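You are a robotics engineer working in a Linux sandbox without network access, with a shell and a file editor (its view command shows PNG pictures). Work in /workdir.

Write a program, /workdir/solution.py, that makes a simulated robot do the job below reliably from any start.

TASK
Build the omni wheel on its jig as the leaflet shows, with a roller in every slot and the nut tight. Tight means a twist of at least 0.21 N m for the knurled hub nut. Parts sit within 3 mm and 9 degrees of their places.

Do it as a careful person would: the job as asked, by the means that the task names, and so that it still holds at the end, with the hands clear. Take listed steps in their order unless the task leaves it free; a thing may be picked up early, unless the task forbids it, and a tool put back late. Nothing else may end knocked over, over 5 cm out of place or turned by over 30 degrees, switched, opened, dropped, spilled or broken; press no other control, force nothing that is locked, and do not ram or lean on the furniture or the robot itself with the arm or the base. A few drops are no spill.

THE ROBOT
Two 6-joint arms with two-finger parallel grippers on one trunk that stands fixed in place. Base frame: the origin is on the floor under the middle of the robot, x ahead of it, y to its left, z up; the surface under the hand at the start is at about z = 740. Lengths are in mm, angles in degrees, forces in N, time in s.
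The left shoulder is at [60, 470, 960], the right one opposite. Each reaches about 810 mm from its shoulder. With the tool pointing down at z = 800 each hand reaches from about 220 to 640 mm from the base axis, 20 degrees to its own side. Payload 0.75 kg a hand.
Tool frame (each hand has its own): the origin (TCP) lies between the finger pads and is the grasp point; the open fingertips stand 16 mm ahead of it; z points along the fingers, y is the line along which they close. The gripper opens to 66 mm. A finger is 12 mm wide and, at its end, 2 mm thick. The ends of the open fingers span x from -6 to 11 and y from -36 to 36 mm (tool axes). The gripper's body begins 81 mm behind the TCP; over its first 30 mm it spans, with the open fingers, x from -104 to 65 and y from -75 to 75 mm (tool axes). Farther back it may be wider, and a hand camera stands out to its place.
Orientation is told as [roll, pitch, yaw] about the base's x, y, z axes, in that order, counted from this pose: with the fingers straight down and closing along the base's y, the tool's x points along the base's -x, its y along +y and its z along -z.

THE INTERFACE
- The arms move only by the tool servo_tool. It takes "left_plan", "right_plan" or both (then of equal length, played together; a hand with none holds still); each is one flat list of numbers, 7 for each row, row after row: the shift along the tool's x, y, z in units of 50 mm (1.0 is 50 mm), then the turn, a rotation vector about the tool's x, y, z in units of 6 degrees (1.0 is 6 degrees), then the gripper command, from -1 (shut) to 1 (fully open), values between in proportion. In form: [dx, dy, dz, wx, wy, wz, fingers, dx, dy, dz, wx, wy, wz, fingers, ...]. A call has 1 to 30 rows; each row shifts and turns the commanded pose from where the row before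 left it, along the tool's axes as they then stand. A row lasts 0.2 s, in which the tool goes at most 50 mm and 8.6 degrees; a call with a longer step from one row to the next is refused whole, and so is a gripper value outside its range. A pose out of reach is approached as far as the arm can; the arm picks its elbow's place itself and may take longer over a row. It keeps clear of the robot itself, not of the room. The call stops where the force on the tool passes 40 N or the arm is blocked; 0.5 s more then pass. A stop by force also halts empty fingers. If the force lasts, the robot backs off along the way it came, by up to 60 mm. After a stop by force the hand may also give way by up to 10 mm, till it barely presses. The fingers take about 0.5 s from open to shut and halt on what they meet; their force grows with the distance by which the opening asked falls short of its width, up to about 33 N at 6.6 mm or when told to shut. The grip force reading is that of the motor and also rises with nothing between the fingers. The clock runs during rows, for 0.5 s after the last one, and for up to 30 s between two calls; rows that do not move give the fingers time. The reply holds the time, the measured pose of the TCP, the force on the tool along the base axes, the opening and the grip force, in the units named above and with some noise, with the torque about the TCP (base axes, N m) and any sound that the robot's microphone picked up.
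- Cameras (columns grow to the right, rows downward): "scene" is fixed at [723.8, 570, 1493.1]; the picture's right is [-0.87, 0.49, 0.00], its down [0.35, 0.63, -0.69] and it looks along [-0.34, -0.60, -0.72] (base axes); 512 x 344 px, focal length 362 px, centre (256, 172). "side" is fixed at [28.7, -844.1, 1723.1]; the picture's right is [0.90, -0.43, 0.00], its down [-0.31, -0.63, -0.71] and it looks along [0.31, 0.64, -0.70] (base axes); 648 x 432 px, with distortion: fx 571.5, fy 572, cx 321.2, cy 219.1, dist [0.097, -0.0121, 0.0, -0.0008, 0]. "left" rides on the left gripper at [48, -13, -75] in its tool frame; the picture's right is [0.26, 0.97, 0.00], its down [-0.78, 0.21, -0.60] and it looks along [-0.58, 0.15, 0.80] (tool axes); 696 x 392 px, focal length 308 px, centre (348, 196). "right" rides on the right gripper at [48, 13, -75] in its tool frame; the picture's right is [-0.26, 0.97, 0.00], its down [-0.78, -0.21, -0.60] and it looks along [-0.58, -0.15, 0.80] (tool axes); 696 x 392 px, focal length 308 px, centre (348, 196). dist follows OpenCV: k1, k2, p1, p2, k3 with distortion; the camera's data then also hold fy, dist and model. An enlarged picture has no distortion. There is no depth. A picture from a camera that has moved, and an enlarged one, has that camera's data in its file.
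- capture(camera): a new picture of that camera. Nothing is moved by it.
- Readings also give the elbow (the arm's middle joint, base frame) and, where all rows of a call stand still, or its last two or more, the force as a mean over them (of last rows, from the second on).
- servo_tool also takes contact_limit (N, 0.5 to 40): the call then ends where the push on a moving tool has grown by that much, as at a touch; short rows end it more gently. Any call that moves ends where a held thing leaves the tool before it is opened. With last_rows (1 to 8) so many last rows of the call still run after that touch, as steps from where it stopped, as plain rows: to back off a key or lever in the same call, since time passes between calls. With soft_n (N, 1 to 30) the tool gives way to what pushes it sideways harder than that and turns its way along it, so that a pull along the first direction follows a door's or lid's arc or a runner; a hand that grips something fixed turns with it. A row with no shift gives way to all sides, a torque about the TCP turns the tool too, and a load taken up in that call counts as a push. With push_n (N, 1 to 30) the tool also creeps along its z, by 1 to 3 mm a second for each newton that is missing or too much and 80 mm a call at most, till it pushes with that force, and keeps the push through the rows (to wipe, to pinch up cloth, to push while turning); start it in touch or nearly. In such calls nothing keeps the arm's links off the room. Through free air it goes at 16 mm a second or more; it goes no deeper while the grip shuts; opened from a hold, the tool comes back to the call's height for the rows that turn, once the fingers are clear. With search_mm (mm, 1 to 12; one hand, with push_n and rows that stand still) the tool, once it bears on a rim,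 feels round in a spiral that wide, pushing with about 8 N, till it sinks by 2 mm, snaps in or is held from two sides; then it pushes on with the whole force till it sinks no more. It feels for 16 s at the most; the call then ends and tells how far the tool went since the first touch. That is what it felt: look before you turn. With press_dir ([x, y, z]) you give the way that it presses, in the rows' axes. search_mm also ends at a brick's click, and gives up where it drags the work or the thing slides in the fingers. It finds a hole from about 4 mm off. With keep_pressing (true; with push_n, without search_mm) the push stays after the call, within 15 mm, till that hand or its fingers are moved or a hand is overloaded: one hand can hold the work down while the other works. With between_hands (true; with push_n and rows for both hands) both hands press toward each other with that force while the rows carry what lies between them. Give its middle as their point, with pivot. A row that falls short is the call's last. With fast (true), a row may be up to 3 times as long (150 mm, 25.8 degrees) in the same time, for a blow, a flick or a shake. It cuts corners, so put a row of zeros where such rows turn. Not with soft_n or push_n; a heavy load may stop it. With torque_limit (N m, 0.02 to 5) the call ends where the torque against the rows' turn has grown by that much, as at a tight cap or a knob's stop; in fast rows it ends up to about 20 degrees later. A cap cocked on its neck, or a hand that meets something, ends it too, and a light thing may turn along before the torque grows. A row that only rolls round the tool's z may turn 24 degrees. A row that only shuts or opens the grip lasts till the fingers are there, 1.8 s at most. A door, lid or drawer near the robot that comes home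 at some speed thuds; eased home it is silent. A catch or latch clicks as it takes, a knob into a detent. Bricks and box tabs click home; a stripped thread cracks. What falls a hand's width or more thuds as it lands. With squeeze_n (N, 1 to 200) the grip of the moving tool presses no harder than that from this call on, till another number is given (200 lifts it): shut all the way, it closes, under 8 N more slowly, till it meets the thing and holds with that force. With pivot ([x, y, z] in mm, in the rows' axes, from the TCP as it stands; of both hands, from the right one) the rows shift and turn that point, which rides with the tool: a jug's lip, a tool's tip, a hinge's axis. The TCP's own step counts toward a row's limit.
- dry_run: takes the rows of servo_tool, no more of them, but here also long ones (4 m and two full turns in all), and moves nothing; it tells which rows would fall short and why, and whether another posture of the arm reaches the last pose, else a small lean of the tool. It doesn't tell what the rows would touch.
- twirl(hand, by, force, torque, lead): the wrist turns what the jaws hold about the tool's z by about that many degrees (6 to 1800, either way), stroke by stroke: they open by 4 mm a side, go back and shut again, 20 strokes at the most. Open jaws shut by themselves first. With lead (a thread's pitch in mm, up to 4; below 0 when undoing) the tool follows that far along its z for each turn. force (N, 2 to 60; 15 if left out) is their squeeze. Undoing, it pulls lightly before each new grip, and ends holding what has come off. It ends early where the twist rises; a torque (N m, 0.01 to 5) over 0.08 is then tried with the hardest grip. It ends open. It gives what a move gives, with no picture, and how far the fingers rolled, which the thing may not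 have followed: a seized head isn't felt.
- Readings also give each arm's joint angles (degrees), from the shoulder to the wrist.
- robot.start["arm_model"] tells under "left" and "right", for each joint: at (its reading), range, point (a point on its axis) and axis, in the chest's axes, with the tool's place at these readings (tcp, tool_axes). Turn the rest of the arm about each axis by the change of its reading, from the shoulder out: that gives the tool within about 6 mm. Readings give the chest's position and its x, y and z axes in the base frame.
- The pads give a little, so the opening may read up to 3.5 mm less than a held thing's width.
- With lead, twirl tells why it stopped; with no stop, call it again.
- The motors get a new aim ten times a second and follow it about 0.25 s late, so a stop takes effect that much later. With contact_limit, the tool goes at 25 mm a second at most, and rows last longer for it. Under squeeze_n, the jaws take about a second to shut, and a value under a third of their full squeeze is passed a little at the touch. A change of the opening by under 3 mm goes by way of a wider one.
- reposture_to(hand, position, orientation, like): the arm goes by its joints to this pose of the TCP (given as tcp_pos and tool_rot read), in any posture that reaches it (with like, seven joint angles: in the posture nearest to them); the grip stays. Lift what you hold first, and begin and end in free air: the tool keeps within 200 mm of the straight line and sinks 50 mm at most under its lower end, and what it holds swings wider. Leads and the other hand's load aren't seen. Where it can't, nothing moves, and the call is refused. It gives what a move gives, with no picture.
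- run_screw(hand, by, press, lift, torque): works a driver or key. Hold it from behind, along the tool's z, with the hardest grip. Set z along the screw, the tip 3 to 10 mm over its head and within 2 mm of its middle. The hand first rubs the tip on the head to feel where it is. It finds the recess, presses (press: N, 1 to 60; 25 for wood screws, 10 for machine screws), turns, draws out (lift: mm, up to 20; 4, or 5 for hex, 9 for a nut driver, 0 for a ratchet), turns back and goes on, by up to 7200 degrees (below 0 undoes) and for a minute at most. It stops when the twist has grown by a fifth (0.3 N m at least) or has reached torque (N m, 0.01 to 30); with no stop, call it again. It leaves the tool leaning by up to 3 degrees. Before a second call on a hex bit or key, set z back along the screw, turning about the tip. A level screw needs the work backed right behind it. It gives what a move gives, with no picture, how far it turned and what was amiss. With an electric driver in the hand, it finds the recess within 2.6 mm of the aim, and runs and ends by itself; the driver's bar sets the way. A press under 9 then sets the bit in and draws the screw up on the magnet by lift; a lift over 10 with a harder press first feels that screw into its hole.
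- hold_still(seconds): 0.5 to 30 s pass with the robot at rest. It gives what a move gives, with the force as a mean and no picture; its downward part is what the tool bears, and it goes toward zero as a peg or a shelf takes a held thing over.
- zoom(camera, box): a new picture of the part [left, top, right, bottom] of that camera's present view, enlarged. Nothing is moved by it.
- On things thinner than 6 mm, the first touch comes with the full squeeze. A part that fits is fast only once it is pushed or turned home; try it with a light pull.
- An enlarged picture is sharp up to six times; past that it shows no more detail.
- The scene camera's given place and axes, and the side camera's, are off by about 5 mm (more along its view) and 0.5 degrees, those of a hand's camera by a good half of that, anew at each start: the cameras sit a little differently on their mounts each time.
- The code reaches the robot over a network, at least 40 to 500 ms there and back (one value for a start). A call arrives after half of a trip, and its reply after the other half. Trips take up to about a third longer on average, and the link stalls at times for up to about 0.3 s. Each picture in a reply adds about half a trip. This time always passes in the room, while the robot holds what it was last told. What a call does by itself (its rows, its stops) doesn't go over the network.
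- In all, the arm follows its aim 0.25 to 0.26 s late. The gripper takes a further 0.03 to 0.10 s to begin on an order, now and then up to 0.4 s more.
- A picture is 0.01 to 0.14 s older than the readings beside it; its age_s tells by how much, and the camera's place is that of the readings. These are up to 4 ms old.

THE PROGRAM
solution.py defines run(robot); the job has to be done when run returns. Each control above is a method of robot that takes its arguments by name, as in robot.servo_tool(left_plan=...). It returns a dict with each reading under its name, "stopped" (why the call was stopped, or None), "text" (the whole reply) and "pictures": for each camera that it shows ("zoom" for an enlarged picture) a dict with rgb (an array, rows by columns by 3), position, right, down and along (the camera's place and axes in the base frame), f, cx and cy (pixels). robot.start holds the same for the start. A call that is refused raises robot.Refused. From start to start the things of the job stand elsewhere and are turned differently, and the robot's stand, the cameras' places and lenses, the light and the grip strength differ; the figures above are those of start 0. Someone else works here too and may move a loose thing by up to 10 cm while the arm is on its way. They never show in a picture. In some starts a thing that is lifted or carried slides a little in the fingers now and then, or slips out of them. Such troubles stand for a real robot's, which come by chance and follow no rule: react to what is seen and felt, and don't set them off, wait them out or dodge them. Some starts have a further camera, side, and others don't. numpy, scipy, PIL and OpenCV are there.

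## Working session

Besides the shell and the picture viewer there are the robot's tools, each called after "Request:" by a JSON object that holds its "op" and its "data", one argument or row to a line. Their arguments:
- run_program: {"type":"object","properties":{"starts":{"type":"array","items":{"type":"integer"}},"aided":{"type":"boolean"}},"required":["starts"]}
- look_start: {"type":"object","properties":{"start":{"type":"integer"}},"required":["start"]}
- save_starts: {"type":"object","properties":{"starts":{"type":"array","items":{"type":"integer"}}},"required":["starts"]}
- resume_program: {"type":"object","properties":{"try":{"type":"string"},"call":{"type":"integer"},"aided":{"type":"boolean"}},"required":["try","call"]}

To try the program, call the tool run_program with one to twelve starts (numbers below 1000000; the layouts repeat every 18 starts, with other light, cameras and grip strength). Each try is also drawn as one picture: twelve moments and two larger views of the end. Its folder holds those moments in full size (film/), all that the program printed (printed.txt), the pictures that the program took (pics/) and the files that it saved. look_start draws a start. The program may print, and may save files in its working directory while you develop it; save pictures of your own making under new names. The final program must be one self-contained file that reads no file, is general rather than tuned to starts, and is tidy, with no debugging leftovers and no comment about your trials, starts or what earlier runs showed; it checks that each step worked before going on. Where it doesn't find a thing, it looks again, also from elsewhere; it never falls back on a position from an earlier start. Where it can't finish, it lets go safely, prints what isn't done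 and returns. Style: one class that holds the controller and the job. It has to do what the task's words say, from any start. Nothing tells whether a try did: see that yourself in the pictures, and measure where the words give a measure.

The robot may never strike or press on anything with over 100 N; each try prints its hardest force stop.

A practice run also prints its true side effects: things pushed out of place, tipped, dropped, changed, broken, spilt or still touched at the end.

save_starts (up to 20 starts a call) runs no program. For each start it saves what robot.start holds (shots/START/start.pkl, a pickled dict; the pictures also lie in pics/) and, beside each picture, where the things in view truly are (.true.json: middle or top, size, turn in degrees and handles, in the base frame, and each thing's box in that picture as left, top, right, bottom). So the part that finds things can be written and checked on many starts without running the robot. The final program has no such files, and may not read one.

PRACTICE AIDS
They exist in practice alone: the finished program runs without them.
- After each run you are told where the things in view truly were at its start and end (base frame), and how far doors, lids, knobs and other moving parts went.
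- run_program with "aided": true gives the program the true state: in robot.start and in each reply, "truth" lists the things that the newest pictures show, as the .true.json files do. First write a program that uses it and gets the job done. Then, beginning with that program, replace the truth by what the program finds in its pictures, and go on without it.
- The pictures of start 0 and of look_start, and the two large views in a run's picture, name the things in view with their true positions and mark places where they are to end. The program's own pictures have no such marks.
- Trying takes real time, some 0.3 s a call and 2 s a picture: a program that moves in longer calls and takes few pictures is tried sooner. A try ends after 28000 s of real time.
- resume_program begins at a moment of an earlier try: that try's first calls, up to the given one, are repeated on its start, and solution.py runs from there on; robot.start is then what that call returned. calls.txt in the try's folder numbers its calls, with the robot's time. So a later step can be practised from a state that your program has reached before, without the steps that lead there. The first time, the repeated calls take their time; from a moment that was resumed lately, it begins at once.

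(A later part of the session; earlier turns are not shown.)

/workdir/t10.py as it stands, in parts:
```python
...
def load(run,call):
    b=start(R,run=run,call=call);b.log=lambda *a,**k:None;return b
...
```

```bash
cd /workdir && for r in 39 42 44; do echo == $r; grep -E "^[0-9]+ (turn|nut|started|checkpoint home|sits spoked)" runs/022_start$r/log.txt | tail -22; done
```

```text
== 39
610 turn 80.00 lim 0.30 got 80.38 e [0.47 -1.36 0.78] M 0.09 w 26.70 33.10  
615 turn 80.00 lim 0.30 got 80.41 e [0.29 -0.74 0.36] M 0.02 w 27.10 32.80  
621 turn 80.00 lim 0.30 got 81.19 e [1.66 -2.21 0.96] M 0.07 w 26.70 32.80  
624 nut 55.58 55.66 [-0.16 0.23 0.32 0.22 0.04 0.51] [0.04 -0.04 0.07 -0.04 0.09 0.00]
627 turn 80.00 lim 0.30 got 79.98 e [1.85 -2.66 0.86] M 0.05 w 27.20 32.90  
632 turn 80.00 lim 0.30 got 80.23 e [1.00 -1.91 0.37] M 0.15 w 26.20 32.80  
637 turn 80.00 lim 0.30 got 80.03 e [0.58 -0.33 1.01] M 0.10 w 27.30 33.00  
640 nut 54.82 55.00 [-0.14 0.21 0.33 0.22 0.05 0.38] [0.11 0.01 0.18 -0.07 -0.01 0.00]
646 turn 80.00 lim 0.30 got 79.94 e [-0.58 -1.10 0.47] M 0.13 w 28.10 33.00  
649 nut 54.72 54.70 [-0.15 0.22 0.34 0.21 0.05 0.50] [0.01 0.08 -0.03 -0.02 0.07 0.00]
654 turn 80.00 lim 0.30 got 79.54 e [1.06 -0.99 0.26] M 0.28 w 26.60 33.20  
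657 nut 54.42 54.52 [-0.16 0.24 0.34 0.20 0.04 0.43] [-0.01 0.04 0.10 0.01 0.01 0.00]
661 turn 80.00 lim 0.30 got 23.70 e [-0.39 2.25 1.72] M -0.02 w 25.90 32.40 STOP 
664 nut 54.30 54.55 [-0.11 0.28 0.39 0.22 0.03 0.34] [0.10 0.07 0.25 0.15 -0.30 -0.00]
669 turn 35.00 lim 0.30 got 35.52 e [2.15 0.38 2.47] M 0.24 w 25.40 33.20  
672 nut 54.43 54.53 [-0.12 0.28 0.38 0.23 0.03 0.34] [-0.03 0.00 0.10 0.10 0.10 -0.00]
676 turn 35.00 lim 0.30 got 36.26 e [4.65 0.05 3.53] M 0.27 w 24.50 33.30  
679 nut 54.41 54.49 [-0.12 0.30 0.38 0.22 0.06 0.48] [-0.01 0.03 0.08 -0.00 0.14 0.00]
683 turn 35.00 lim 0.30 got 14.15 e [0.89 1.21 0.55] M -0.03 w 25.80 32.80 STOP 
686 nut 54.36 54.40 [-0.13 0.34 0.40 0.21 0.02 0.29] [0.04 0.05 0.03 -0.06 -0.13 0.00]
686 checkpoint home 54.40 2 0
690 sits spoked plate 0.75 [0.22 -0.48 0.34] 0.28
== 42
577 turn 76.00 lim 0.30 got 77.09 e [-0.59 -0.92 0.51] M 0.04 w 27.60 33.20  
582 turn 76.00 lim 0.30 got 76.76 e [-0.34 -0.13 0.15] M 0.06 w 27.80 32.60  
587 turn 76.00 lim 0.30 got 76.92 e [0.31 -0.22 0.46] M 0.11 w 27.50 32.80  
590 nut 55.95 55.85 [-0.36 -0.28 0.36 -0.15 0.09 0.61] [-0.00 -0.04 -0.09 -0.30 -0.14 -0.00]
593 turn 76.00 lim 0.30 got 76.94 e [-0.34 -0.60 0.61] M 0.13 w 28.10 33.20  
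599 turn 76.00 lim 0.30 got 76.85 e [-0.06 -0.95 0.73] M 0.08 w 26.90 33.00  
603 turn 76.00 lim 0.30 got 76.61 e [-0.48 -0.67 0.54] M 0.04 w 28.00 33.20  
606 nut 55.06 54.99 [-0.35 -0.28 0.39 -0.20 0.10 0.58] [0.04 -0.03 -0.07 -0.19 -0.08 -0.00]
609 turn 76.00 lim 0.30 got 76.69 e [0.14 -0.95 0.51] M 0.07 w 26.80 32.60  
612 nut 54.73 54.72 [-0.36 -0.30 0.42 -0.24 0.09 0.59] [0.01 -0.05 -0.01 -0.23 -0.08 0.00]
615 turn 76.00 lim 0.30 got 76.36 e [0.21 0.39 0.30] M 0.25 w 28.40 33.10  
618 nut 54.46 54.48 [-0.36 -0.33 0.43 -0.27 0.09 0.63] [-0.02 -0.07 0.02 -0.17 -0.04 -0.00]
621 turn 76.00 lim 0.30 got 76.10 e [-0.22 -3.07 2.01] M 0.22 w 25.40 33.40  
624 nut 54.30 54.34 [-0.38 -0.35 0.45 -0.28 0.08 0.65] [-0.04 -0.09 0.04 -0.22 0.01 -0.00]
628 turn 47.00 lim 0.30 got 47.33 e [0.90 -3.00 3.01] M 0.23 w 25.20 32.90  
631 nut 54.30 54.23 [-0.38 -0.36 0.46 -0.27 0.11 0.58] [0.01 -0.08 -0.07 -0.09 0.04 -0.00]
636 turn 35.00 lim 0.30 got 9.19 e [0.58 0.28 1.66] M -0.08 w 26.50 33.20 STOP 
639 nut 54.23 54.19 [-0.29 -0.36 0.47 -0.25 0.22 0.63] [0.11 -0.04 -0.04 0.07 -0.08 -0.00]
643 turn 35.00 lim 0.30 got 25.10 e [2.89 -1.77 2.46] M -0.08 w 25.70 32.80 STOP 
646 nut 54.19 54.13 [-0.30 -0.36 0.47 -0.29 0.19 0.66] [0.03 -0.07 -0.06 -0.15 -0.10 -0.00]
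646 checkpoint home 54.13 2 0
650 sits spoked plate 0.38 [-0.01 -0.44 -0.12] 0.19
== 44
599 turn 76.00 lim 0.30 got 74.30 e [-0.12 -0.64 0.12] M 0.12 w 27.80 33.50  
602 nut 56.01 55.96 [-0.16 0.13 0.38 0.12 -0.10 -1.82] [-0.04 0.01 -0.04 0.15 0.06 0.00]
609 turn 76.00 lim 0.30 got 74.60 e [-0.24 -1.12 1.03] M 0.09 w 27.40 33.60  
614 turn 76.00 lim 0.30 got 75.99 e [-0.46 -0.51 0.16] M 0.05 w 28.20 32.90  
621 turn 76.00 lim 0.30 got 77.40 e [1.72 -0.37 0.92] M 0.12 w 27.70 33.00  
624 nut 55.17 55.26 [-0.17 0.15 0.39 0.14 -0.07 -1.78] [0.02 -0.02 0.09 0.07 0.21 0.00]
632 turn 76.00 lim 0.30 got 75.20 e [0.21 -0.97 0.89] M 0.08 w 28.20 33.30  
635 nut 55.00 54.98 [-0.18 0.15 0.39 0.14 -0.09 -1.77] [-0.03 0.01 -0.02 0.04 0.11 0.00]
640 turn 76.00 lim 0.30 got 76.19 e [1.17 -1.03 0.45] M -0.00 w 27.70 33.10  
643 nut 54.72 54.73 [-0.20 0.18 0.39 0.11 -0.07 -1.76] [-0.06 -0.02 0.01 0.03 0.25 0.00]
646 turn 76.00 lim 0.30 got 75.92 e [0.87 -0.47 0.48] M 0.17 w 28.10 32.80  
649 nut 54.46 54.49 [-0.20 0.18 0.38 0.11 -0.06 -1.94] [-0.01 0.00 0.03 0.05 0.15 -0.00]
655 turn 76.00 lim 0.30 got 74.34 e [1.23 -0.56 0.72] M 0.30 w 27.20 32.80  
658 nut 54.30 54.33 [-0.20 0.18 0.38 0.13 -0.02 -1.93] [0.02 -0.00 0.03 0.11 0.06 -0.00]
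664 turn 43.39 lim 0.30 got 43.14 e [2.92 1.06 2.33] M 0.28 w 25.50 32.60  
667 nut 54.30 54.29 [-0.23 0.17 0.40 0.17 -0.01 -2.22] [-0.01 -0.01 -0.01 0.00 -0.00 -0.00]
672 turn 35.00 lim 0.30 got 24.11 e [3.66 2.92 2.52] M -0.03 w 25.30 33.20 STOP 
675 nut 54.29 54.26 [-0.28 0.17 0.40 0.19 -0.06 -2.13] [-0.02 -0.03 -0.03 -0.07 0.01 0.00]
680 turn 35.00 lim 0.30 got 25.21 e [4.84 2.80 1.57] M -0.11 w 25.30 32.90 STOP 
683 nut 54.26 54.25 [-0.30 0.16 0.40 0.18 -0.06 -2.23] [-0.01 -0.01 -0.01 -0.03 0.03 -0.00]
683 checkpoint home 54.25 2 3
687 sits spoked plate 0.75 [-0.24 0.09 0.41] 0.17
```

```bash
cd /workdir && ls runs/022_start42 | grep -v ck_; ls runs/*.png runs/022* -d | head -20; cat runs/022_start42/printed.txt; python3 -c "
from PIL import Image
import glob
for f in glob.glob('/workdir/runs/022_start42/*.png'): print(f,Image.open(f).size)"
```

```text
calls.txt
film
film.png
log.pkl
log.txt
o
pics
printed.txt
s
solution.py
runs/022_start15
runs/022_start16
runs/022_start34
runs/022_start39
runs/022_start41
runs/022_start42
runs/022_start43
runs/022_start44
runs/022_start47
runs/022_start48
runs/022_start5
runs/022_start50
Setback: the fingers did not take the slotted plate cleanly
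Setback: the spoked plate is no longer in its place
real 2500.5608620643616 00:22:14
/workdir/runs/022_start42/film.png (1280, 1000)ls: cannot access 'runs/*.png': No such file or directory
```

View /workdir/runs/022_start42/film.png

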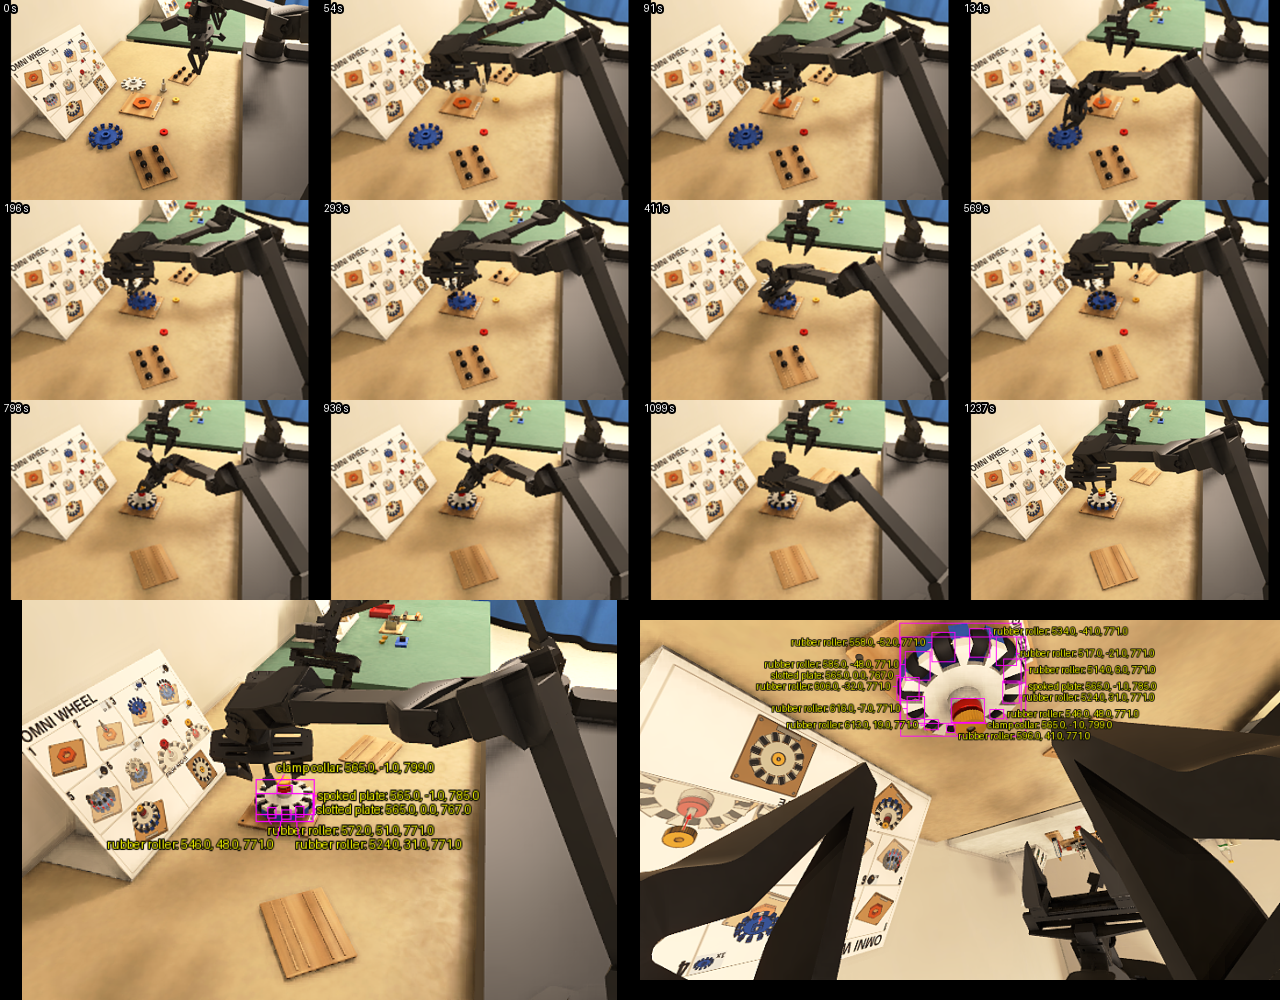

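```bash
cd /workdir && ls runs/022_start42/film start0 start0/pics; cat > /tmp/a.py <<'E'
import sys;sys.path.insert(0,'/workdir')
from rep import *
for run in sys.argv[1:]:
    st,log=pickle.load(open(f'/workdir/runs/{run}/log.pkl','rb'))
    print(run);last=None
    for n,k,a,r in log:
        t={x['name']:x for x in r.get('truth') or []}
        if 'clamp collar' in t and t['clamp collar']['centre'][2]>790 and 'spoked plate' in t:
            row=[(t[k]['yaw'],t[k]['tilt']) if k in t else None for k in ('hexagon hub','slotted plate','spoked plate','clamp collar')]
            if row!=last: print('  ',n,k,row)
            last=row
E
python3 /tmp/a.py 022_start42 022_start48 022_start44
```

```text
runs/022_start42/film:
00_0s.png
01_54s.png
02_91s.png
03_134s.png
04_196s.png
05_293s.png
06_411s.png
07_569s.png
08_798s.png
09_936s.png
10_1099s.png
11_1237s.png

start0:
pics

start0/pics:
000_left.json
000_left.png
000_right.json
000_right.png
000_scene.json
000_scene.png
000_side.json
000_side.png
022_start42
   401 servo_tool [(150.0, 0), (-150.0, 0), (-90.0, 0), (-146.0, 1)]
   404 servo_tool [(150.0, 0), (-150.0, 0), (-90.0, 0), (-146.0, 0)]
   407 servo_tool [(150.0, 0), (-150.0, 0), (-90.0, 0), (-147.0, 0)]
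   430 servo_tool [(150.0, 1), (-150.0, 1), (-90.0, 1), (-146.0, 1)]
   431 servo_tool [(154.0, 0), (-146.0, 0), (-86.0, 0), (-143.0, 0)]
   432 servo_tool [(146.0, 0), (-154.0, 0), (-94.0, 0), (-151.0, 0)]
   441 servo_tool [(148.0, 1), (-153.0, 1), (-93.0, 1), (-149.0, 1)]
   442 servo_tool [(146.0, 0), (-154.0, 0), (-94.0, 0), (-151.0, 0)]
   450 servo_tool [(147.0, 1), (-154.0, 1), (-94.0, 1), (-151.0, 1)]
   451 servo_tool [(146.0, 1), (-154.0, 1), (-94.0, 1), (-151.0, 1)]
   452 servo_tool [(147.0, 0), (-154.0, 0), (-94.0, 0), (-151.0, 0)]
   458 servo_tool [(146.0, 1), (-154.0, 1), (-94.0, 1), (-151.0, 1)]
   460 servo_tool [(146.0, 0), (-154.0, 0), (-94.0, 0), (-151.0, 0)]
   465 servo_tool [(147.0, 1), (-154.0, 1), (-94.0, 1), (-150.0, 1)]
   466 servo_tool [(147.0, 1), (-154.0, 1), (-93.0, 1), (-150.0, 1)]
   467 servo_tool [(147.0, 0), (-153.0, 0), (-93.0, 0), (-150.0, 0)]
   472 servo_tool [(148.0, 2), (-153.0, 1), (-93.0, 1), (-150.0, 1)]
   473 servo_tool [(146.0, 1), (-155.0, 1), (-95.0, 1), (-151.0, 1)]
   474 servo_tool [(147.0, 0), (-155.0, 0), (-95.0, 0), (-151.0, 0)]
   479 servo_tool [(147.0, 1), (-154.0, 1), (-94.0, 1), (-151.0, 1)]
   480 servo_tool [(146.0, 1), (-155.0, 1), (-95.0, 1), (-151.0, 1)]
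   481 servo_tool [(147.0, 0), (-155.0, 0), (-95.0, 0), (-151.0, 0)]
   485 servo_tool [(148.0, 2), (-154.0, 2), (-94.0, 2), (-150.0, 2)]
   486 servo_tool [(146.0, 1), (-155.0, 1), (-95.0, 1), (-152.0, 1)]
   487 servo_tool [(146.0, 0), (-155.0, 0), (-95.0, 0), (-151.0, 0)]
   494 servo_tool [(147.0, 2), (-155.0, 2), (-95.0, 2), (-151.0, 2)]
   495 servo_tool [(147.0, 0), (-155.0, 0), (-95.0, 0), (-151.0, 0)]
   499 servo_tool [(148.0, 1), (-154.0, 1), (-94.0, 1), (-151.0, 1)]
   500 servo_tool [(146.0, 1), (-155.0, 1), (-95.0, 1), (-152.0, 1)]
   501 servo_tool [(147.0, 0), (-155.0, 0), (-95.0, 0), (-152.0, 0)]
   504 servo_tool [(147.0, 1), (-155.0, 1), (-95.0, 1), (-152.0, 1)]
   505 servo_tool [(146.0, 1), (-155.0, 1), (-95.0, 1), (-152.0, 1)]
   506 servo_tool [(146.0, 0), (-155.0, 0), (-95.0, 0), (-152.0, 0)]
   509 servo_tool [(147.0, 1), (-155.0, 1), (-95.0, 1), (-152.0, 1)]
   511 servo_tool [(147.0, 0), (-155.0, 0), (-95.0, 0), (-152.0, 0)]
   516 servo_tool [(147.0, 1), (-155.0, 1), (-95.0, 1), (-152.0, 1)]
   517 servo_tool [(146.0, 1), (-156.0, 1), (-96.0, 1), (-153.0, 1)]
   518 servo_tool [(146.0, 0), (-156.0, 0), (-96.0, 0), (-153.0, 0)]
   523 servo_tool [(147.0, 0), (-156.0, 0), (-96.0, 0), (-153.0, 0)]
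   524 servo_tool [(147.0, 2), (-156.0, 1), (-96.0, 1), (-153.0, 1)]
   525 servo_tool [(147.0, 0), (-156.0, 0), (-96.0, 0), (-152.0, 0)]
   529 servo_tool [(147.0, 1), (-156.0, 1), (-96.0, 1), (-153.0, 1)]
   530 servo_tool [(146.0, 0), (-156.0, 0), (-96.0, 0), (-153.0, 0)]
   537 servo_tool [(147.0, 1), (-156.0, 1), (-96.0, 1), (-153.0, 1)]
   538 servo_tool [(147.0, 3), (-156.0, 2), (-95.0, 2), (-152.0, 2)]
   539 servo_tool [(147.0, 0), (-155.0, 0), (-95.0, 0), (-152.0, 0)]
   546 servo_tool [(146.0, 1), (-156.0, 1), (-96.0, 1), (-153.0, 1)]
   547 servo_tool [(146.0, 0), (-156.0, 0), (-96.0, 0), (-153.0, 0)]
   549 servo_tool [(147.0, 1), (-156.0, 1), (-95.0, 1), (-152.0, 1)]
   550 servo_tool [(147.0, 2), (-156.0, 2), (-96.0, 2), (-152.0, 2)]
   551 servo_tool [(147.0, 0), (-156.0, 0), (-96.0, 0), (-152.0, 0)]
   555 servo_tool [(148.0, 1), (-155.0, 1), (-95.0, 1), (-152.0, 1)]
   556 servo_tool [(146.0, 0), (-157.0, 0), (-97.0, 0), (-154.0, 0)]
   560 servo_tool [(147.0, 1), (-157.0, 1), (-97.0, 1), (-154.0, 1)]
   562 servo_tool [(147.0, 0), (-157.0, 0), (-97.0, 0), (-154.0, 0)]
   570 servo_tool [(149.0, 1), (-156.0, 1), (-96.0, 1), (-153.0, 1)]
   571 servo_tool [(146.0, 1), (-158.0, 1), (-98.0, 1), (-157.0, 1)]
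   572 servo_tool [(147.0, 0), (-158.0, 0), (-98.0, 0), (-157.0, 0)]
   576 servo_tool [(147.0, 1), (-158.0, 1), (-98.0, 1), (-156.0, 1)]
   578 servo_tool [(147.0, 0), (-158.0, 0), (-98.0, 0), (-156.0, 0)]
   581 servo_tool [(147.0, 1), (-158.0, 1), (-98.0, 1), (-155.0, 1)]
   582 servo_tool [(147.0, 1), (-158.0, 1), (-98.0, 1), (-156.0, 1)]
   583 servo_tool [(147.0, 0), (-158.0, 0), (-98.0, 0), (-155.0, 0)]
   586 servo_tool [(146.0, 1), (-158.0, 1), (-98.0, 1), (-156.0, 1)]
   588 servo_tool [(146.0, 0), (-158.0, 0), (-98.0, 0), (-156.0, 0)]
   592 servo_tool [(147.0, 2), (-158.0, 1), (-98.0, 1), (-154.0, 1)]
   593 servo_tool [(147.0, 1), (-158.0, 1), (-98.0, 1), (-154.0, 1)]
   594 servo_tool [(147.0, 0), (-158.0, 0), (-98.0, 0), (-154.0, 0)]
   598 servo_tool [(147.0, 1), (-158.0, 1), (-98.0, 1), (-154.0, 1)]
   599 servo_tool [(146.0, 1), (-158.0, 1), (-98.0, 1), (-154.0, 1)]
   600 servo_tool [(147.0, 0), (-158.0, 0), (-98.0, 0), (-154.0, 0)]
   602 servo_tool [(147.0, 2), (-157.0, 1), (-97.0, 1), (-154.0, 1)]
   603 servo_tool [(147.0, 1), (-158.0, 1), (-98.0, 1), (-154.0, 1)]
   604 servo_tool [(147.0, 0), (-158.0, 0), (-98.0, 0), (-154.0, 0)]
   608 servo_tool [(148.0, 1), (-157.0, 1), (-97.0, 1), (-154.0, 1)]
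   609 servo_tool [(146.0, 1), (-158.0, 1), (-98.0, 1), (-155.0, 1)]
   610 servo_tool [(146.0, 0), (-158.0, 0), (-98.0, 0), (-155.0, 0)]
   614 servo_tool [(147.0, 1), (-158.0, 1), (-98.0, 1), (-155.0, 1)]
   615 servo_tool [(146.0, 0), (-159.0, 0), (-99.0, 0), (-157.0, 0)]
   621 servo_tool [(146.0, 3), (-160.0, 3), (-100.0, 3), (-160.0, 3)]
   622 servo_tool [(148.0, 0), (-158.0, 0), (-98.0, 0), (-158.0, 0)]
   628 servo_tool [(146.0, 3), (-161.0, 3), (-101.0, 3), (-161.0, 3)]
   629 servo_tool [(148.0, 0), (-158.0, 0), (-98.0, 0), (-159.0, 0)]
   635 servo_tool [(151.0, 2), (-155.0, 2), (-95.0, 2), (-156.0, 2)]
   636 servo_tool [(151.0, 3), (-156.0, 3), (-96.0, 3), (-156.0, 3)]
   637 servo_tool [(150.0, 0), (-156.0, 0), (-96.0, 0), (-157.0, 0)]
   642 servo_tool [(150.0, 1), (-156.0, 1), (-96.0, 1), (-157.0, 1)]
   643 servo_tool [(149.0, 2), (-158.0, 2), (-98.0, 2), (-159.0, 2)]
   644 servo_tool [(149.0, 0), (-158.0, 0), (-98.0, 0), (-159.0, 0)]
022_start48
   493 servo_tool [(-150.0, 0), (-85.0, 0), (-55.0, 0), (-92.0, 1)]
   499 servo_tool [(-150.0, 0), (-85.0, 0), (-55.0, 0), (-92.0, 0)]
   536 servo_tool [(-150.0, 1), (-85.0, 1), (-55.0, 1), (-92.0, 1)]
   537 servo_tool [(-150.0, 0), (-85.0, 0), (-55.0, 0), (-92.0, 0)]
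   543 servo_tool [(-150.0, 2), (-85.0, 2), (-55.0, 2), (-92.0, 2)]
   544 servo_tool [(-150.0, 0), (-85.0, 0), (-55.0, 0), (-92.0, 0)]
   550 servo_tool [(-150.0, 1), (-85.0, 1), (-55.0, 1), (-92.0, 1)]
   551 servo_tool [(-150.0, 0), (-85.0, 0), (-55.0, 0), (-92.0, 0)]
   559 servo_tool [(-150.0, 1), (-85.0, 1), (-55.0, 1), (-92.0, 1)]
   562 servo_tool [(-150.0, 0), (-85.0, 0), (-55.0, 0), (-92.0, 0)]
   590 servo_tool [(-146.0, 1), (-81.0, 1), (-51.0, 1), (-88.0, 1)]
   591 servo_tool [(-154.0, 0), (-89.0, 0), (-59.0, 0), (-96.0, 0)]
   605 servo_tool [(-154.0, 1), (-89.0, 1), (-59.0, 1), (-96.0, 1)]
   606 servo_tool [(-154.0, 0), (-89.0, 0), (-59.0, 0), (-96.0, 0)]
   611 servo_tool [(-153.0, 0), (-89.0, 0), (-59.0, 0), (-95.0, 0)]
   612 servo_tool [(-154.0, 1), (-89.0, 1), (-59.0, 1), (-96.0, 1)]
   613 servo_tool [(-153.0, 0), (-89.0, 0), (-59.0, 0), (-96.0, 0)]
   618 servo_tool [(-153.0, 0), (-89.0, 0), (-59.0, 0), (-95.0, 0)]
   619 servo_tool [(-154.0, 1), (-89.0, 1), (-59.0, 1), (-96.0, 1)]
   620 servo_tool [(-153.0, 0), (-89.0, 0), (-59.0, 0), (-96.0, 0)]
   626 servo_tool [(-154.0, 0), (-89.0, 0), (-59.0, 0), (-96.0, 0)]
   631 servo_tool [(-153.0, 1), (-89.0, 1), (-59.0, 1), (-96.0, 1)]
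   632 servo_tool [(-154.0, 1), (-90.0, 1), (-59.0, 1), (-96.0, 1)]
   633 servo_tool [(-154.0, 0), (-89.0, 0), (-59.0, 0), (-96.0, 0)]
   638 servo_tool [(-154.0, 0), (-90.0, 0), (-59.0, 0), (-96.0, 0)]
   642 servo_tool [(-153.0, 0), (-89.0, 0), (-59.0, 0), (-96.0, 0)]
   643 servo_tool [(-154.0, 1), (-90.0, 1), (-60.0, 1), (-96.0, 1)]
   644 servo_tool [(-154.0, 0), (-90.0, 0), (-59.0, 0), (-96.0, 0)]
   651 servo_tool [(-153.0, 0), (-89.0, 0), (-59.0, 0), (-96.0, 0)]
   652 servo_tool [(-154.0, 1), (-90.0, 1), (-59.0, 1), (-96.0, 1)]
   653 servo_tool [(-154.0, 0), (-90.0, 0), (-59.0, 0), (-96.0, 0)]
   660 servo_tool [(-154.0, 0), (-90.0, 0), (-60.0, 0), (-96.0, 0)]
   670 servo_tool [(-154.0, 0), (-90.0, 0), (-60.0, 0), (-97.0, 0)]
   671 servo_tool [(-154.0, 1), (-90.0, 1), (-60.0, 1), (-97.0, 1)]
   672 servo_tool [(-153.0, 0), (-90.0, 0), (-60.0, 0), (-96.0, 0)]
   675 servo_tool [(-153.0, 0), (-89.0, 0), (-59.0, 0), (-96.0, 0)]
   679 servo_tool [(-153.0, 1), (-89.0, 1), (-59.0, 1), (-96.0, 1)]
   680 servo_tool [(-154.0, 1), (-90.0, 1), (-60.0, 1), (-97.0, 1)]
   681 servo_tool [(-154.0, 0), (-90.0, 0), (-60.0, 0), (-97.0, 0)]
   689 servo_tool [(-154.0, 1), (-90.0, 1), (-60.0, 1), (-97.0, 1)]
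   690 servo_tool [(-154.0, 0), (-90.0, 0), (-60.0, 0), (-97.0, 0)]
   691 servo_tool [(-153.0, 0), (-90.0, 0), (-60.0, 0), (-97.0, 0)]
   693 servo_tool [(-153.0, 1), (-90.0, 1), (-60.0, 1), (-97.0, 1)]
   694 servo_tool [(-153.0, 0), (-90.0, 0), (-60.0, 0), (-97.0, 0)]
   699 servo_tool [(-153.0, 1), (-90.0, 1), (-60.0, 1), (-97.0, 1)]
   700 servo_tool [(-154.0, 1), (-90.0, 1), (-60.0, 1), (-98.0, 1)]
   701 servo_tool [(-153.0, 0), (-90.0, 0), (-60.0, 0), (-98.0, 0)]
   703 servo_tool [(-154.0, 0), (-90.0, 0), (-60.0, 0), (-98.0, 0)]
   704 servo_tool [(-153.0, 1), (-90.0, 1), (-60.0, 1), (-98.0, 1)]
   705 servo_tool [(-153.0, 0), (-90.0, 0), (-60.0, 0), (-98.0, 0)]
   709 servo_tool [(-154.0, 0), (-91.0, 0), (-60.0, 0), (-98.0, 0)]
   710 servo_tool [(-154.0, 0), (-90.0, 0), (-60.0, 0), (-98.0, 0)]
   713 servo_tool [(-153.0, 0), (-90.0, 0), (-60.0, 0), (-98.0, 0)]
   715 servo_tool [(-153.0, 1), (-90.0, 1), (-60.0, 1), (-97.0, 1)]
   716 servo_tool [(-154.0, 0), (-91.0, 0), (-61.0, 0), (-98.0, 0)]
   721 servo_tool [(-154.0, 1), (-91.0, 1), (-61.0, 1), (-98.0, 1)]
   722 servo_tool [(-154.0, 0), (-91.0, 0), (-60.0, 0), (-98.0, 0)]
   725 servo_tool [(-153.0, 0), (-90.0, 0), (-60.0, 0), (-98.0, 0)]
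   726 servo_tool [(-154.0, 1), (-91.0, 1), (-61.0, 1), (-98.0, 1)]
   727 servo_tool [(-154.0, 0), (-91.0, 0), (-61.0, 0), (-98.0, 0)]
   733 servo_tool [(-154.0, 1), (-91.0, 1), (-61.0, 1), (-98.0, 1)]
   734 servo_tool [(-154.0, 0), (-91.0, 0), (-61.0, 0), (-98.0, 0)]
   737 servo_tool [(-153.0, 0), (-90.0, 0), (-60.0, 0), (-98.0, 0)]
   738 servo_tool [(-154.0, 1), (-91.0, 1), (-61.0, 1), (-98.0, 1)]
   739 servo_tool [(-154.0, 0), (-91.0, 0), (-61.0, 0), (-98.0, 0)]
   744 servo_tool [(-153.0, 1), (-91.0, 1), (-61.0, 1), (-98.0, 1)]
   745 servo_tool [(-153.0, 0), (-90.0, 0), (-60.0, 0), (-98.0, 0)]
   750 servo_tool [(-153.0, 1), (-90.0, 1), (-60.0, 1), (-97.0, 1)]
   751 servo_tool [(-154.0, 1), (-91.0, 1), (-61.0, 1), (-98.0, 1)]
   752 servo_tool [(-154.0, 0), (-91.0, 0), (-61.0, 0), (-98.0, 0)]
   753 servo_tool [(-153.0, 0), (-91.0, 0), (-60.0, 0), (-98.0, 0)]
   760 servo_tool [(-153.0, 1), (-91.0, 1), (-61.0, 1), (-98.0, 1)]
   761 servo_tool [(-153.0, 0), (-91.0, 0), (-60.0, 0), (-98.0, 0)]
   765 servo_tool [(-153.0, 1), (-91.0, 1), (-60.0, 1), (-98.0, 1)]
   766 servo_tool [(-153.0, 1), (-91.0, 1), (-61.0, 1), (-98.0, 1)]
   767 servo_tool [(-153.0, 0), (-91.0, 0), (-60.0, 0), (-98.0, 0)]
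   775 servo_tool [(-153.0, 1), (-90.0, 1), (-60.0, 1), (-98.0, 1)]
   776 servo_tool [(-154.0, 0), (-91.0, 0), (-61.0, 0), (-98.0, 0)]
   780 servo_tool [(-154.0, 1), (-91.0, 1), (-61.0, 1), (-98.0, 1)]
   781 servo_tool [(-154.0, 0), (-91.0, 0), (-61.0, 0), (-98.0, 0)]
   783 servo_tool [(-153.0, 0), (-91.0, 0), (-61.0, 0), (-98.0, 0)]
   786 servo_tool [(-154.0, 1), (-92.0, 1), (-62.0, 1), (-99.0, 1)]
   787 servo_tool [(-153.0, 0), (-91.0, 0), (-61.0, 0), (-99.0, 0)]
   792 servo_tool [(-154.0, 1), (-91.0, 1), (-61.0, 1), (-99.0, 1)]
   793 servo_tool [(-154.0, 0), (-93.0, 0), (-63.0, 0), (-103.0, 0)]
   794 servo_tool [(-154.0, 0), (-93.0, 0), (-63.0, 0), (-102.0, 0)]
   800 servo_tool [(-154.0, 2), (-94.0, 2), (-64.0, 2), (-104.0, 2)]
   801 servo_tool [(-152.0, 0), (-92.0, 0), (-62.0, 0), (-102.0, 0)]
   809 servo_tool [(-152.0, 4), (-92.0, 4), (-62.0, 4), (-103.0, 4)]
   810 servo_tool [(-152.0, 0), (-92.0, 0), (-62.0, 0), (-103.0, 0)]
   820 servo_tool [(-151.0, 3), (-91.0, 3), (-61.0, 3), (-102.0, 3)]
   821 servo_tool [(-150.0, 0), (-91.0, 0), (-60.0, 0), (-101.0, 0)]
022_start44
   419 servo_tool [(-151.0, 0), (-96.0, 0), (-36.0, 0), (-142.0, 1)]
   423 servo_tool [(-151.0, 0), (-96.0, 0), (-36.0, 0), (-139.0, 10)]
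   424 servo_tool [(-152.0, 0), (-96.0, 0), (-36.0, 0), (-139.0, 11)]
   427 servo_tool [(-152.0, 0), (-96.0, 0), (-36.0, 0), (-140.0, 1)]
   428 servo_tool [(-152.0, 0), (-96.0, 0), (-36.0, 0), (-139.0, 1)]
   434 servo_tool [(-152.0, 0), (-96.0, 0), (-36.0, 0), (-139.0, 0)]
   453 servo_tool [(-151.0, 0), (-95.0, 0), (-36.0, 0), (-139.0, 0)]
   454 servo_tool [(-146.0, 1), (-90.0, 1), (-31.0, 1), (-134.0, 1)]
   455 servo_tool [(-153.0, 0), (-96.0, 0), (-37.0, 0), (-140.0, 0)]
   466 servo_tool [(-153.0, 1), (-96.0, 1), (-36.0, 1), (-140.0, 1)]
   467 servo_tool [(-154.0, 0), (-97.0, 0), (-37.0, 0), (-141.0, 0)]
   474 servo_tool [(-153.0, 1), (-96.0, 1), (-36.0, 1), (-140.0, 1)]
   475 servo_tool [(-154.0, 0), (-97.0, 0), (-37.0, 0), (-141.0, 0)]
   482 servo_tool [(-154.0, 1), (-97.0, 1), (-37.0, 1), (-141.0, 1)]
   483 servo_tool [(-153.0, 0), (-97.0, 0), (-37.0, 0), (-141.0, 0)]
   488 servo_tool [(-153.0, 1), (-97.0, 1), (-37.0, 1), (-141.0, 1)]
   489 servo_tool [(-153.0, 1), (-97.0, 1), (-37.0, 1), (-140.0, 1)]
   490 servo_tool [(-153.0, 0), (-96.0, 0), (-37.0, 0), (-140.0, 0)]
   493 servo_tool [(-153.0, 0), (-96.0, 0), (-36.0, 0), (-140.0, 0)]
   496 servo_tool [(-153.0, 1), (-97.0, 1), (-37.0, 1), (-140.0, 1)]
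   497 servo_tool [(-154.0, 0), (-97.0, 0), (-37.0, 0), (-141.0, 0)]
   500 servo_tool [(-153.0, 1), (-97.0, 1), (-37.0, 1), (-142.0, 1)]
   501 servo_tool [(-154.0, 1), (-97.0, 1), (-37.0, 1), (-142.0, 1)]
   502 servo_tool [(-153.0, 0), (-97.0, 0), (-37.0, 0), (-142.0, 0)]
   507 servo_tool [(-153.0, 1), (-97.0, 1), (-37.0, 1), (-142.0, 1)]
   508 servo_tool [(-154.0, 1), (-97.0, 1), (-37.0, 1), (-142.0, 1)]
   509 servo_tool [(-153.0, 0), (-97.0, 0), (-37.0, 0), (-142.0, 0)]
   515 servo_tool [(-153.0, 1), (-97.0, 1), (-37.0, 1), (-142.0, 1)]
   516 servo_tool [(-154.0, 1), (-97.0, 1), (-37.0, 1), (-142.0, 1)]
   517 servo_tool [(-153.0, 0), (-97.0, 0), (-37.0, 0), (-142.0, 0)]
   521 servo_tool [(-154.0, 0), (-97.0, 0), (-37.0, 0), (-142.0, 0)]
   527 servo_tool [(-153.0, 1), (-97.0, 1), (-37.0, 1), (-142.0, 1)]
   528 servo_tool [(-154.0, 1), (-97.0, 1), (-37.0, 1), (-142.0, 1)]
   529 servo_tool [(-153.0, 0), (-97.0, 0), (-37.0, 0), (-142.0, 0)]
   536 servo_tool [(-153.0, 1), (-97.0, 1), (-37.0, 1), (-142.0, 1)]
   537 servo_tool [(-154.0, 1), (-97.0, 1), (-37.0, 1), (-142.0, 1)]
   538 servo_tool [(-153.0, 0), (-97.0, 0), (-37.0, 0), (-142.0, 0)]
   541 servo_tool [(-154.0, 0), (-97.0, 0), (-37.0, 0), (-142.0, 0)]
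   544 servo_tool [(-153.0, 0), (-97.0, 0), (-37.0, 0), (-142.0, 0)]
   545 servo_tool [(-154.0, 0), (-98.0, 0), (-38.0, 0), (-142.0, 0)]
   546 servo_tool [(-154.0, 0), (-97.0, 0), (-37.0, 0), (-142.0, 0)]
   552 servo_tool [(-153.0, 0), (-97.0, 0), (-37.0, 0), (-142.0, 0)]
   553 servo_tool [(-153.0, 2), (-97.0, 1), (-37.0, 1), (-142.0, 1)]
   554 servo_tool [(-153.0, 0), (-97.0, 0), (-37.0, 0), (-142.0, 0)]
   558 servo_tool [(-154.0, 0), (-97.0, 0), (-37.0, 0), (-142.0, 0)]
   562 servo_tool [(-153.0, 1), (-97.0, 1), (-37.0, 1), (-142.0, 1)]
   563 servo_tool [(-153.0, 2), (-97.0, 2), (-37.0, 2), (-142.0, 2)]
   564 servo_tool [(-153.0, 0), (-97.0, 0), (-37.0, 0), (-141.0, 0)]
   568 servo_tool [(-153.0, 0), (-96.0, 0), (-36.0, 0), (-141.0, 0)]
   569 servo_tool [(-154.0, 0), (-97.0, 0), (-37.0, 0), (-142.0, 0)]
   577 servo_tool [(-153.0, 1), (-97.0, 1), (-37.0, 1), (-142.0, 1)]
   579 servo_tool [(-153.0, 0), (-97.0, 0), (-37.0, 0), (-142.0, 0)]
   581 servo_tool [(-153.0, 1), (-97.0, 1), (-37.0, 1), (-142.0, 1)]
   582 servo_tool [(-154.0, 1), (-97.0, 1), (-37.0, 1), (-142.0, 1)]
   583 servo_tool [(-154.0, 0), (-97.0, 0), (-37.0, 0), (-142.0, 0)]
   592 servo_tool [(-153.0, 1), (-97.0, 1), (-37.0, 1), (-142.0, 1)]
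   594 servo_tool [(-153.0, 0), (-97.0, 0), (-37.0, 0), (-142.0, 0)]
   599 servo_tool [(-154.0, 0), (-97.0, 0), (-37.0, 0), (-142.0, 0)]
   603 servo_tool [(-153.0, 0), (-97.0, 0), (-37.0, 0), (-141.0, 0)]
   608 servo_tool [(-153.0, 1), (-97.0, 1), (-37.0, 1), (-142.0, 1)]
   609 servo_tool [(-153.0, 1), (-96.0, 1), (-36.0, 1), (-141.0, 1)]
   610 servo_tool [(-153.0, 0), (-96.0, 0), (-36.0, 0), (-141.0, 0)]
   614 servo_tool [(-154.0, 0), (-97.0, 0), (-37.0, 0), (-142.0, 0)]
   620 servo_tool [(-153.0, 1), (-97.0, 1), (-37.0, 1), (-141.0, 1)]
   621 servo_tool [(-154.0, 1), (-97.0, 1), (-37.0, 1), (-142.0, 1)]
   622 servo_tool [(-154.0, 0), (-97.0, 0), (-37.0, 0), (-142.0, 0)]
   631 servo_tool [(-153.0, 0), (-97.0, 0), (-37.0, 0), (-142.0, 0)]
   632 servo_tool [(-154.0, 1), (-97.0, 1), (-37.0, 1), (-142.0, 1)]
   633 servo_tool [(-154.0, 0), (-97.0, 0), (-37.0, 0), (-142.0, 0)]
   639 servo_tool [(-153.0, 1), (-97.0, 1), (-37.0, 1), (-142.0, 1)]
   640 servo_tool [(-154.0, 1), (-97.0, 1), (-37.0, 1), (-142.0, 1)]
   641 servo_tool [(-153.0, 0), (-97.0, 0), (-37.0, 0), (-142.0, 0)]
   646 servo_tool [(-154.0, 0), (-97.0, 0), (-37.0, 0), (-143.0, 0)]
   647 servo_tool [(-154.0, 0), (-97.0, 0), (-37.0, 0), (-142.0, 0)]
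   655 servo_tool [(-154.0, 2), (-99.0, 2), (-39.0, 2), (-146.0, 2)]
   656 servo_tool [(-152.0, 0), (-97.0, 0), (-37.0, 0), (-144.0, 0)]
   663 servo_tool [(-152.0, 1), (-96.0, 1), (-36.0, 1), (-143.0, 1)]
   664 servo_tool [(-154.0, 3), (-99.0, 3), (-40.0, 3), (-148.0, 3)]
   665 servo_tool [(-152.0, 0), (-98.0, 0), (-38.0, 0), (-146.0, 0)]
   671 servo_tool [(-153.0, 1), (-98.0, 1), (-38.0, 1), (-146.0, 1)]
   672 servo_tool [(-150.0, 2), (-96.0, 2), (-36.0, 2), (-144.0, 2)]
   673 servo_tool [(-151.0, 0), (-97.0, 0), (-37.0, 0), (-145.0, 0)]
   679 servo_tool [(-151.0, 0), (-96.0, 0), (-37.0, 0), (-145.0, 0)]
   680 servo_tool [(-151.0, 1), (-97.0, 1), (-37.0, 1), (-146.0, 1)]
   681 servo_tool [(-152.0, 0), (-97.0, 0), (-38.0, 0), (-146.0, 0)]
```

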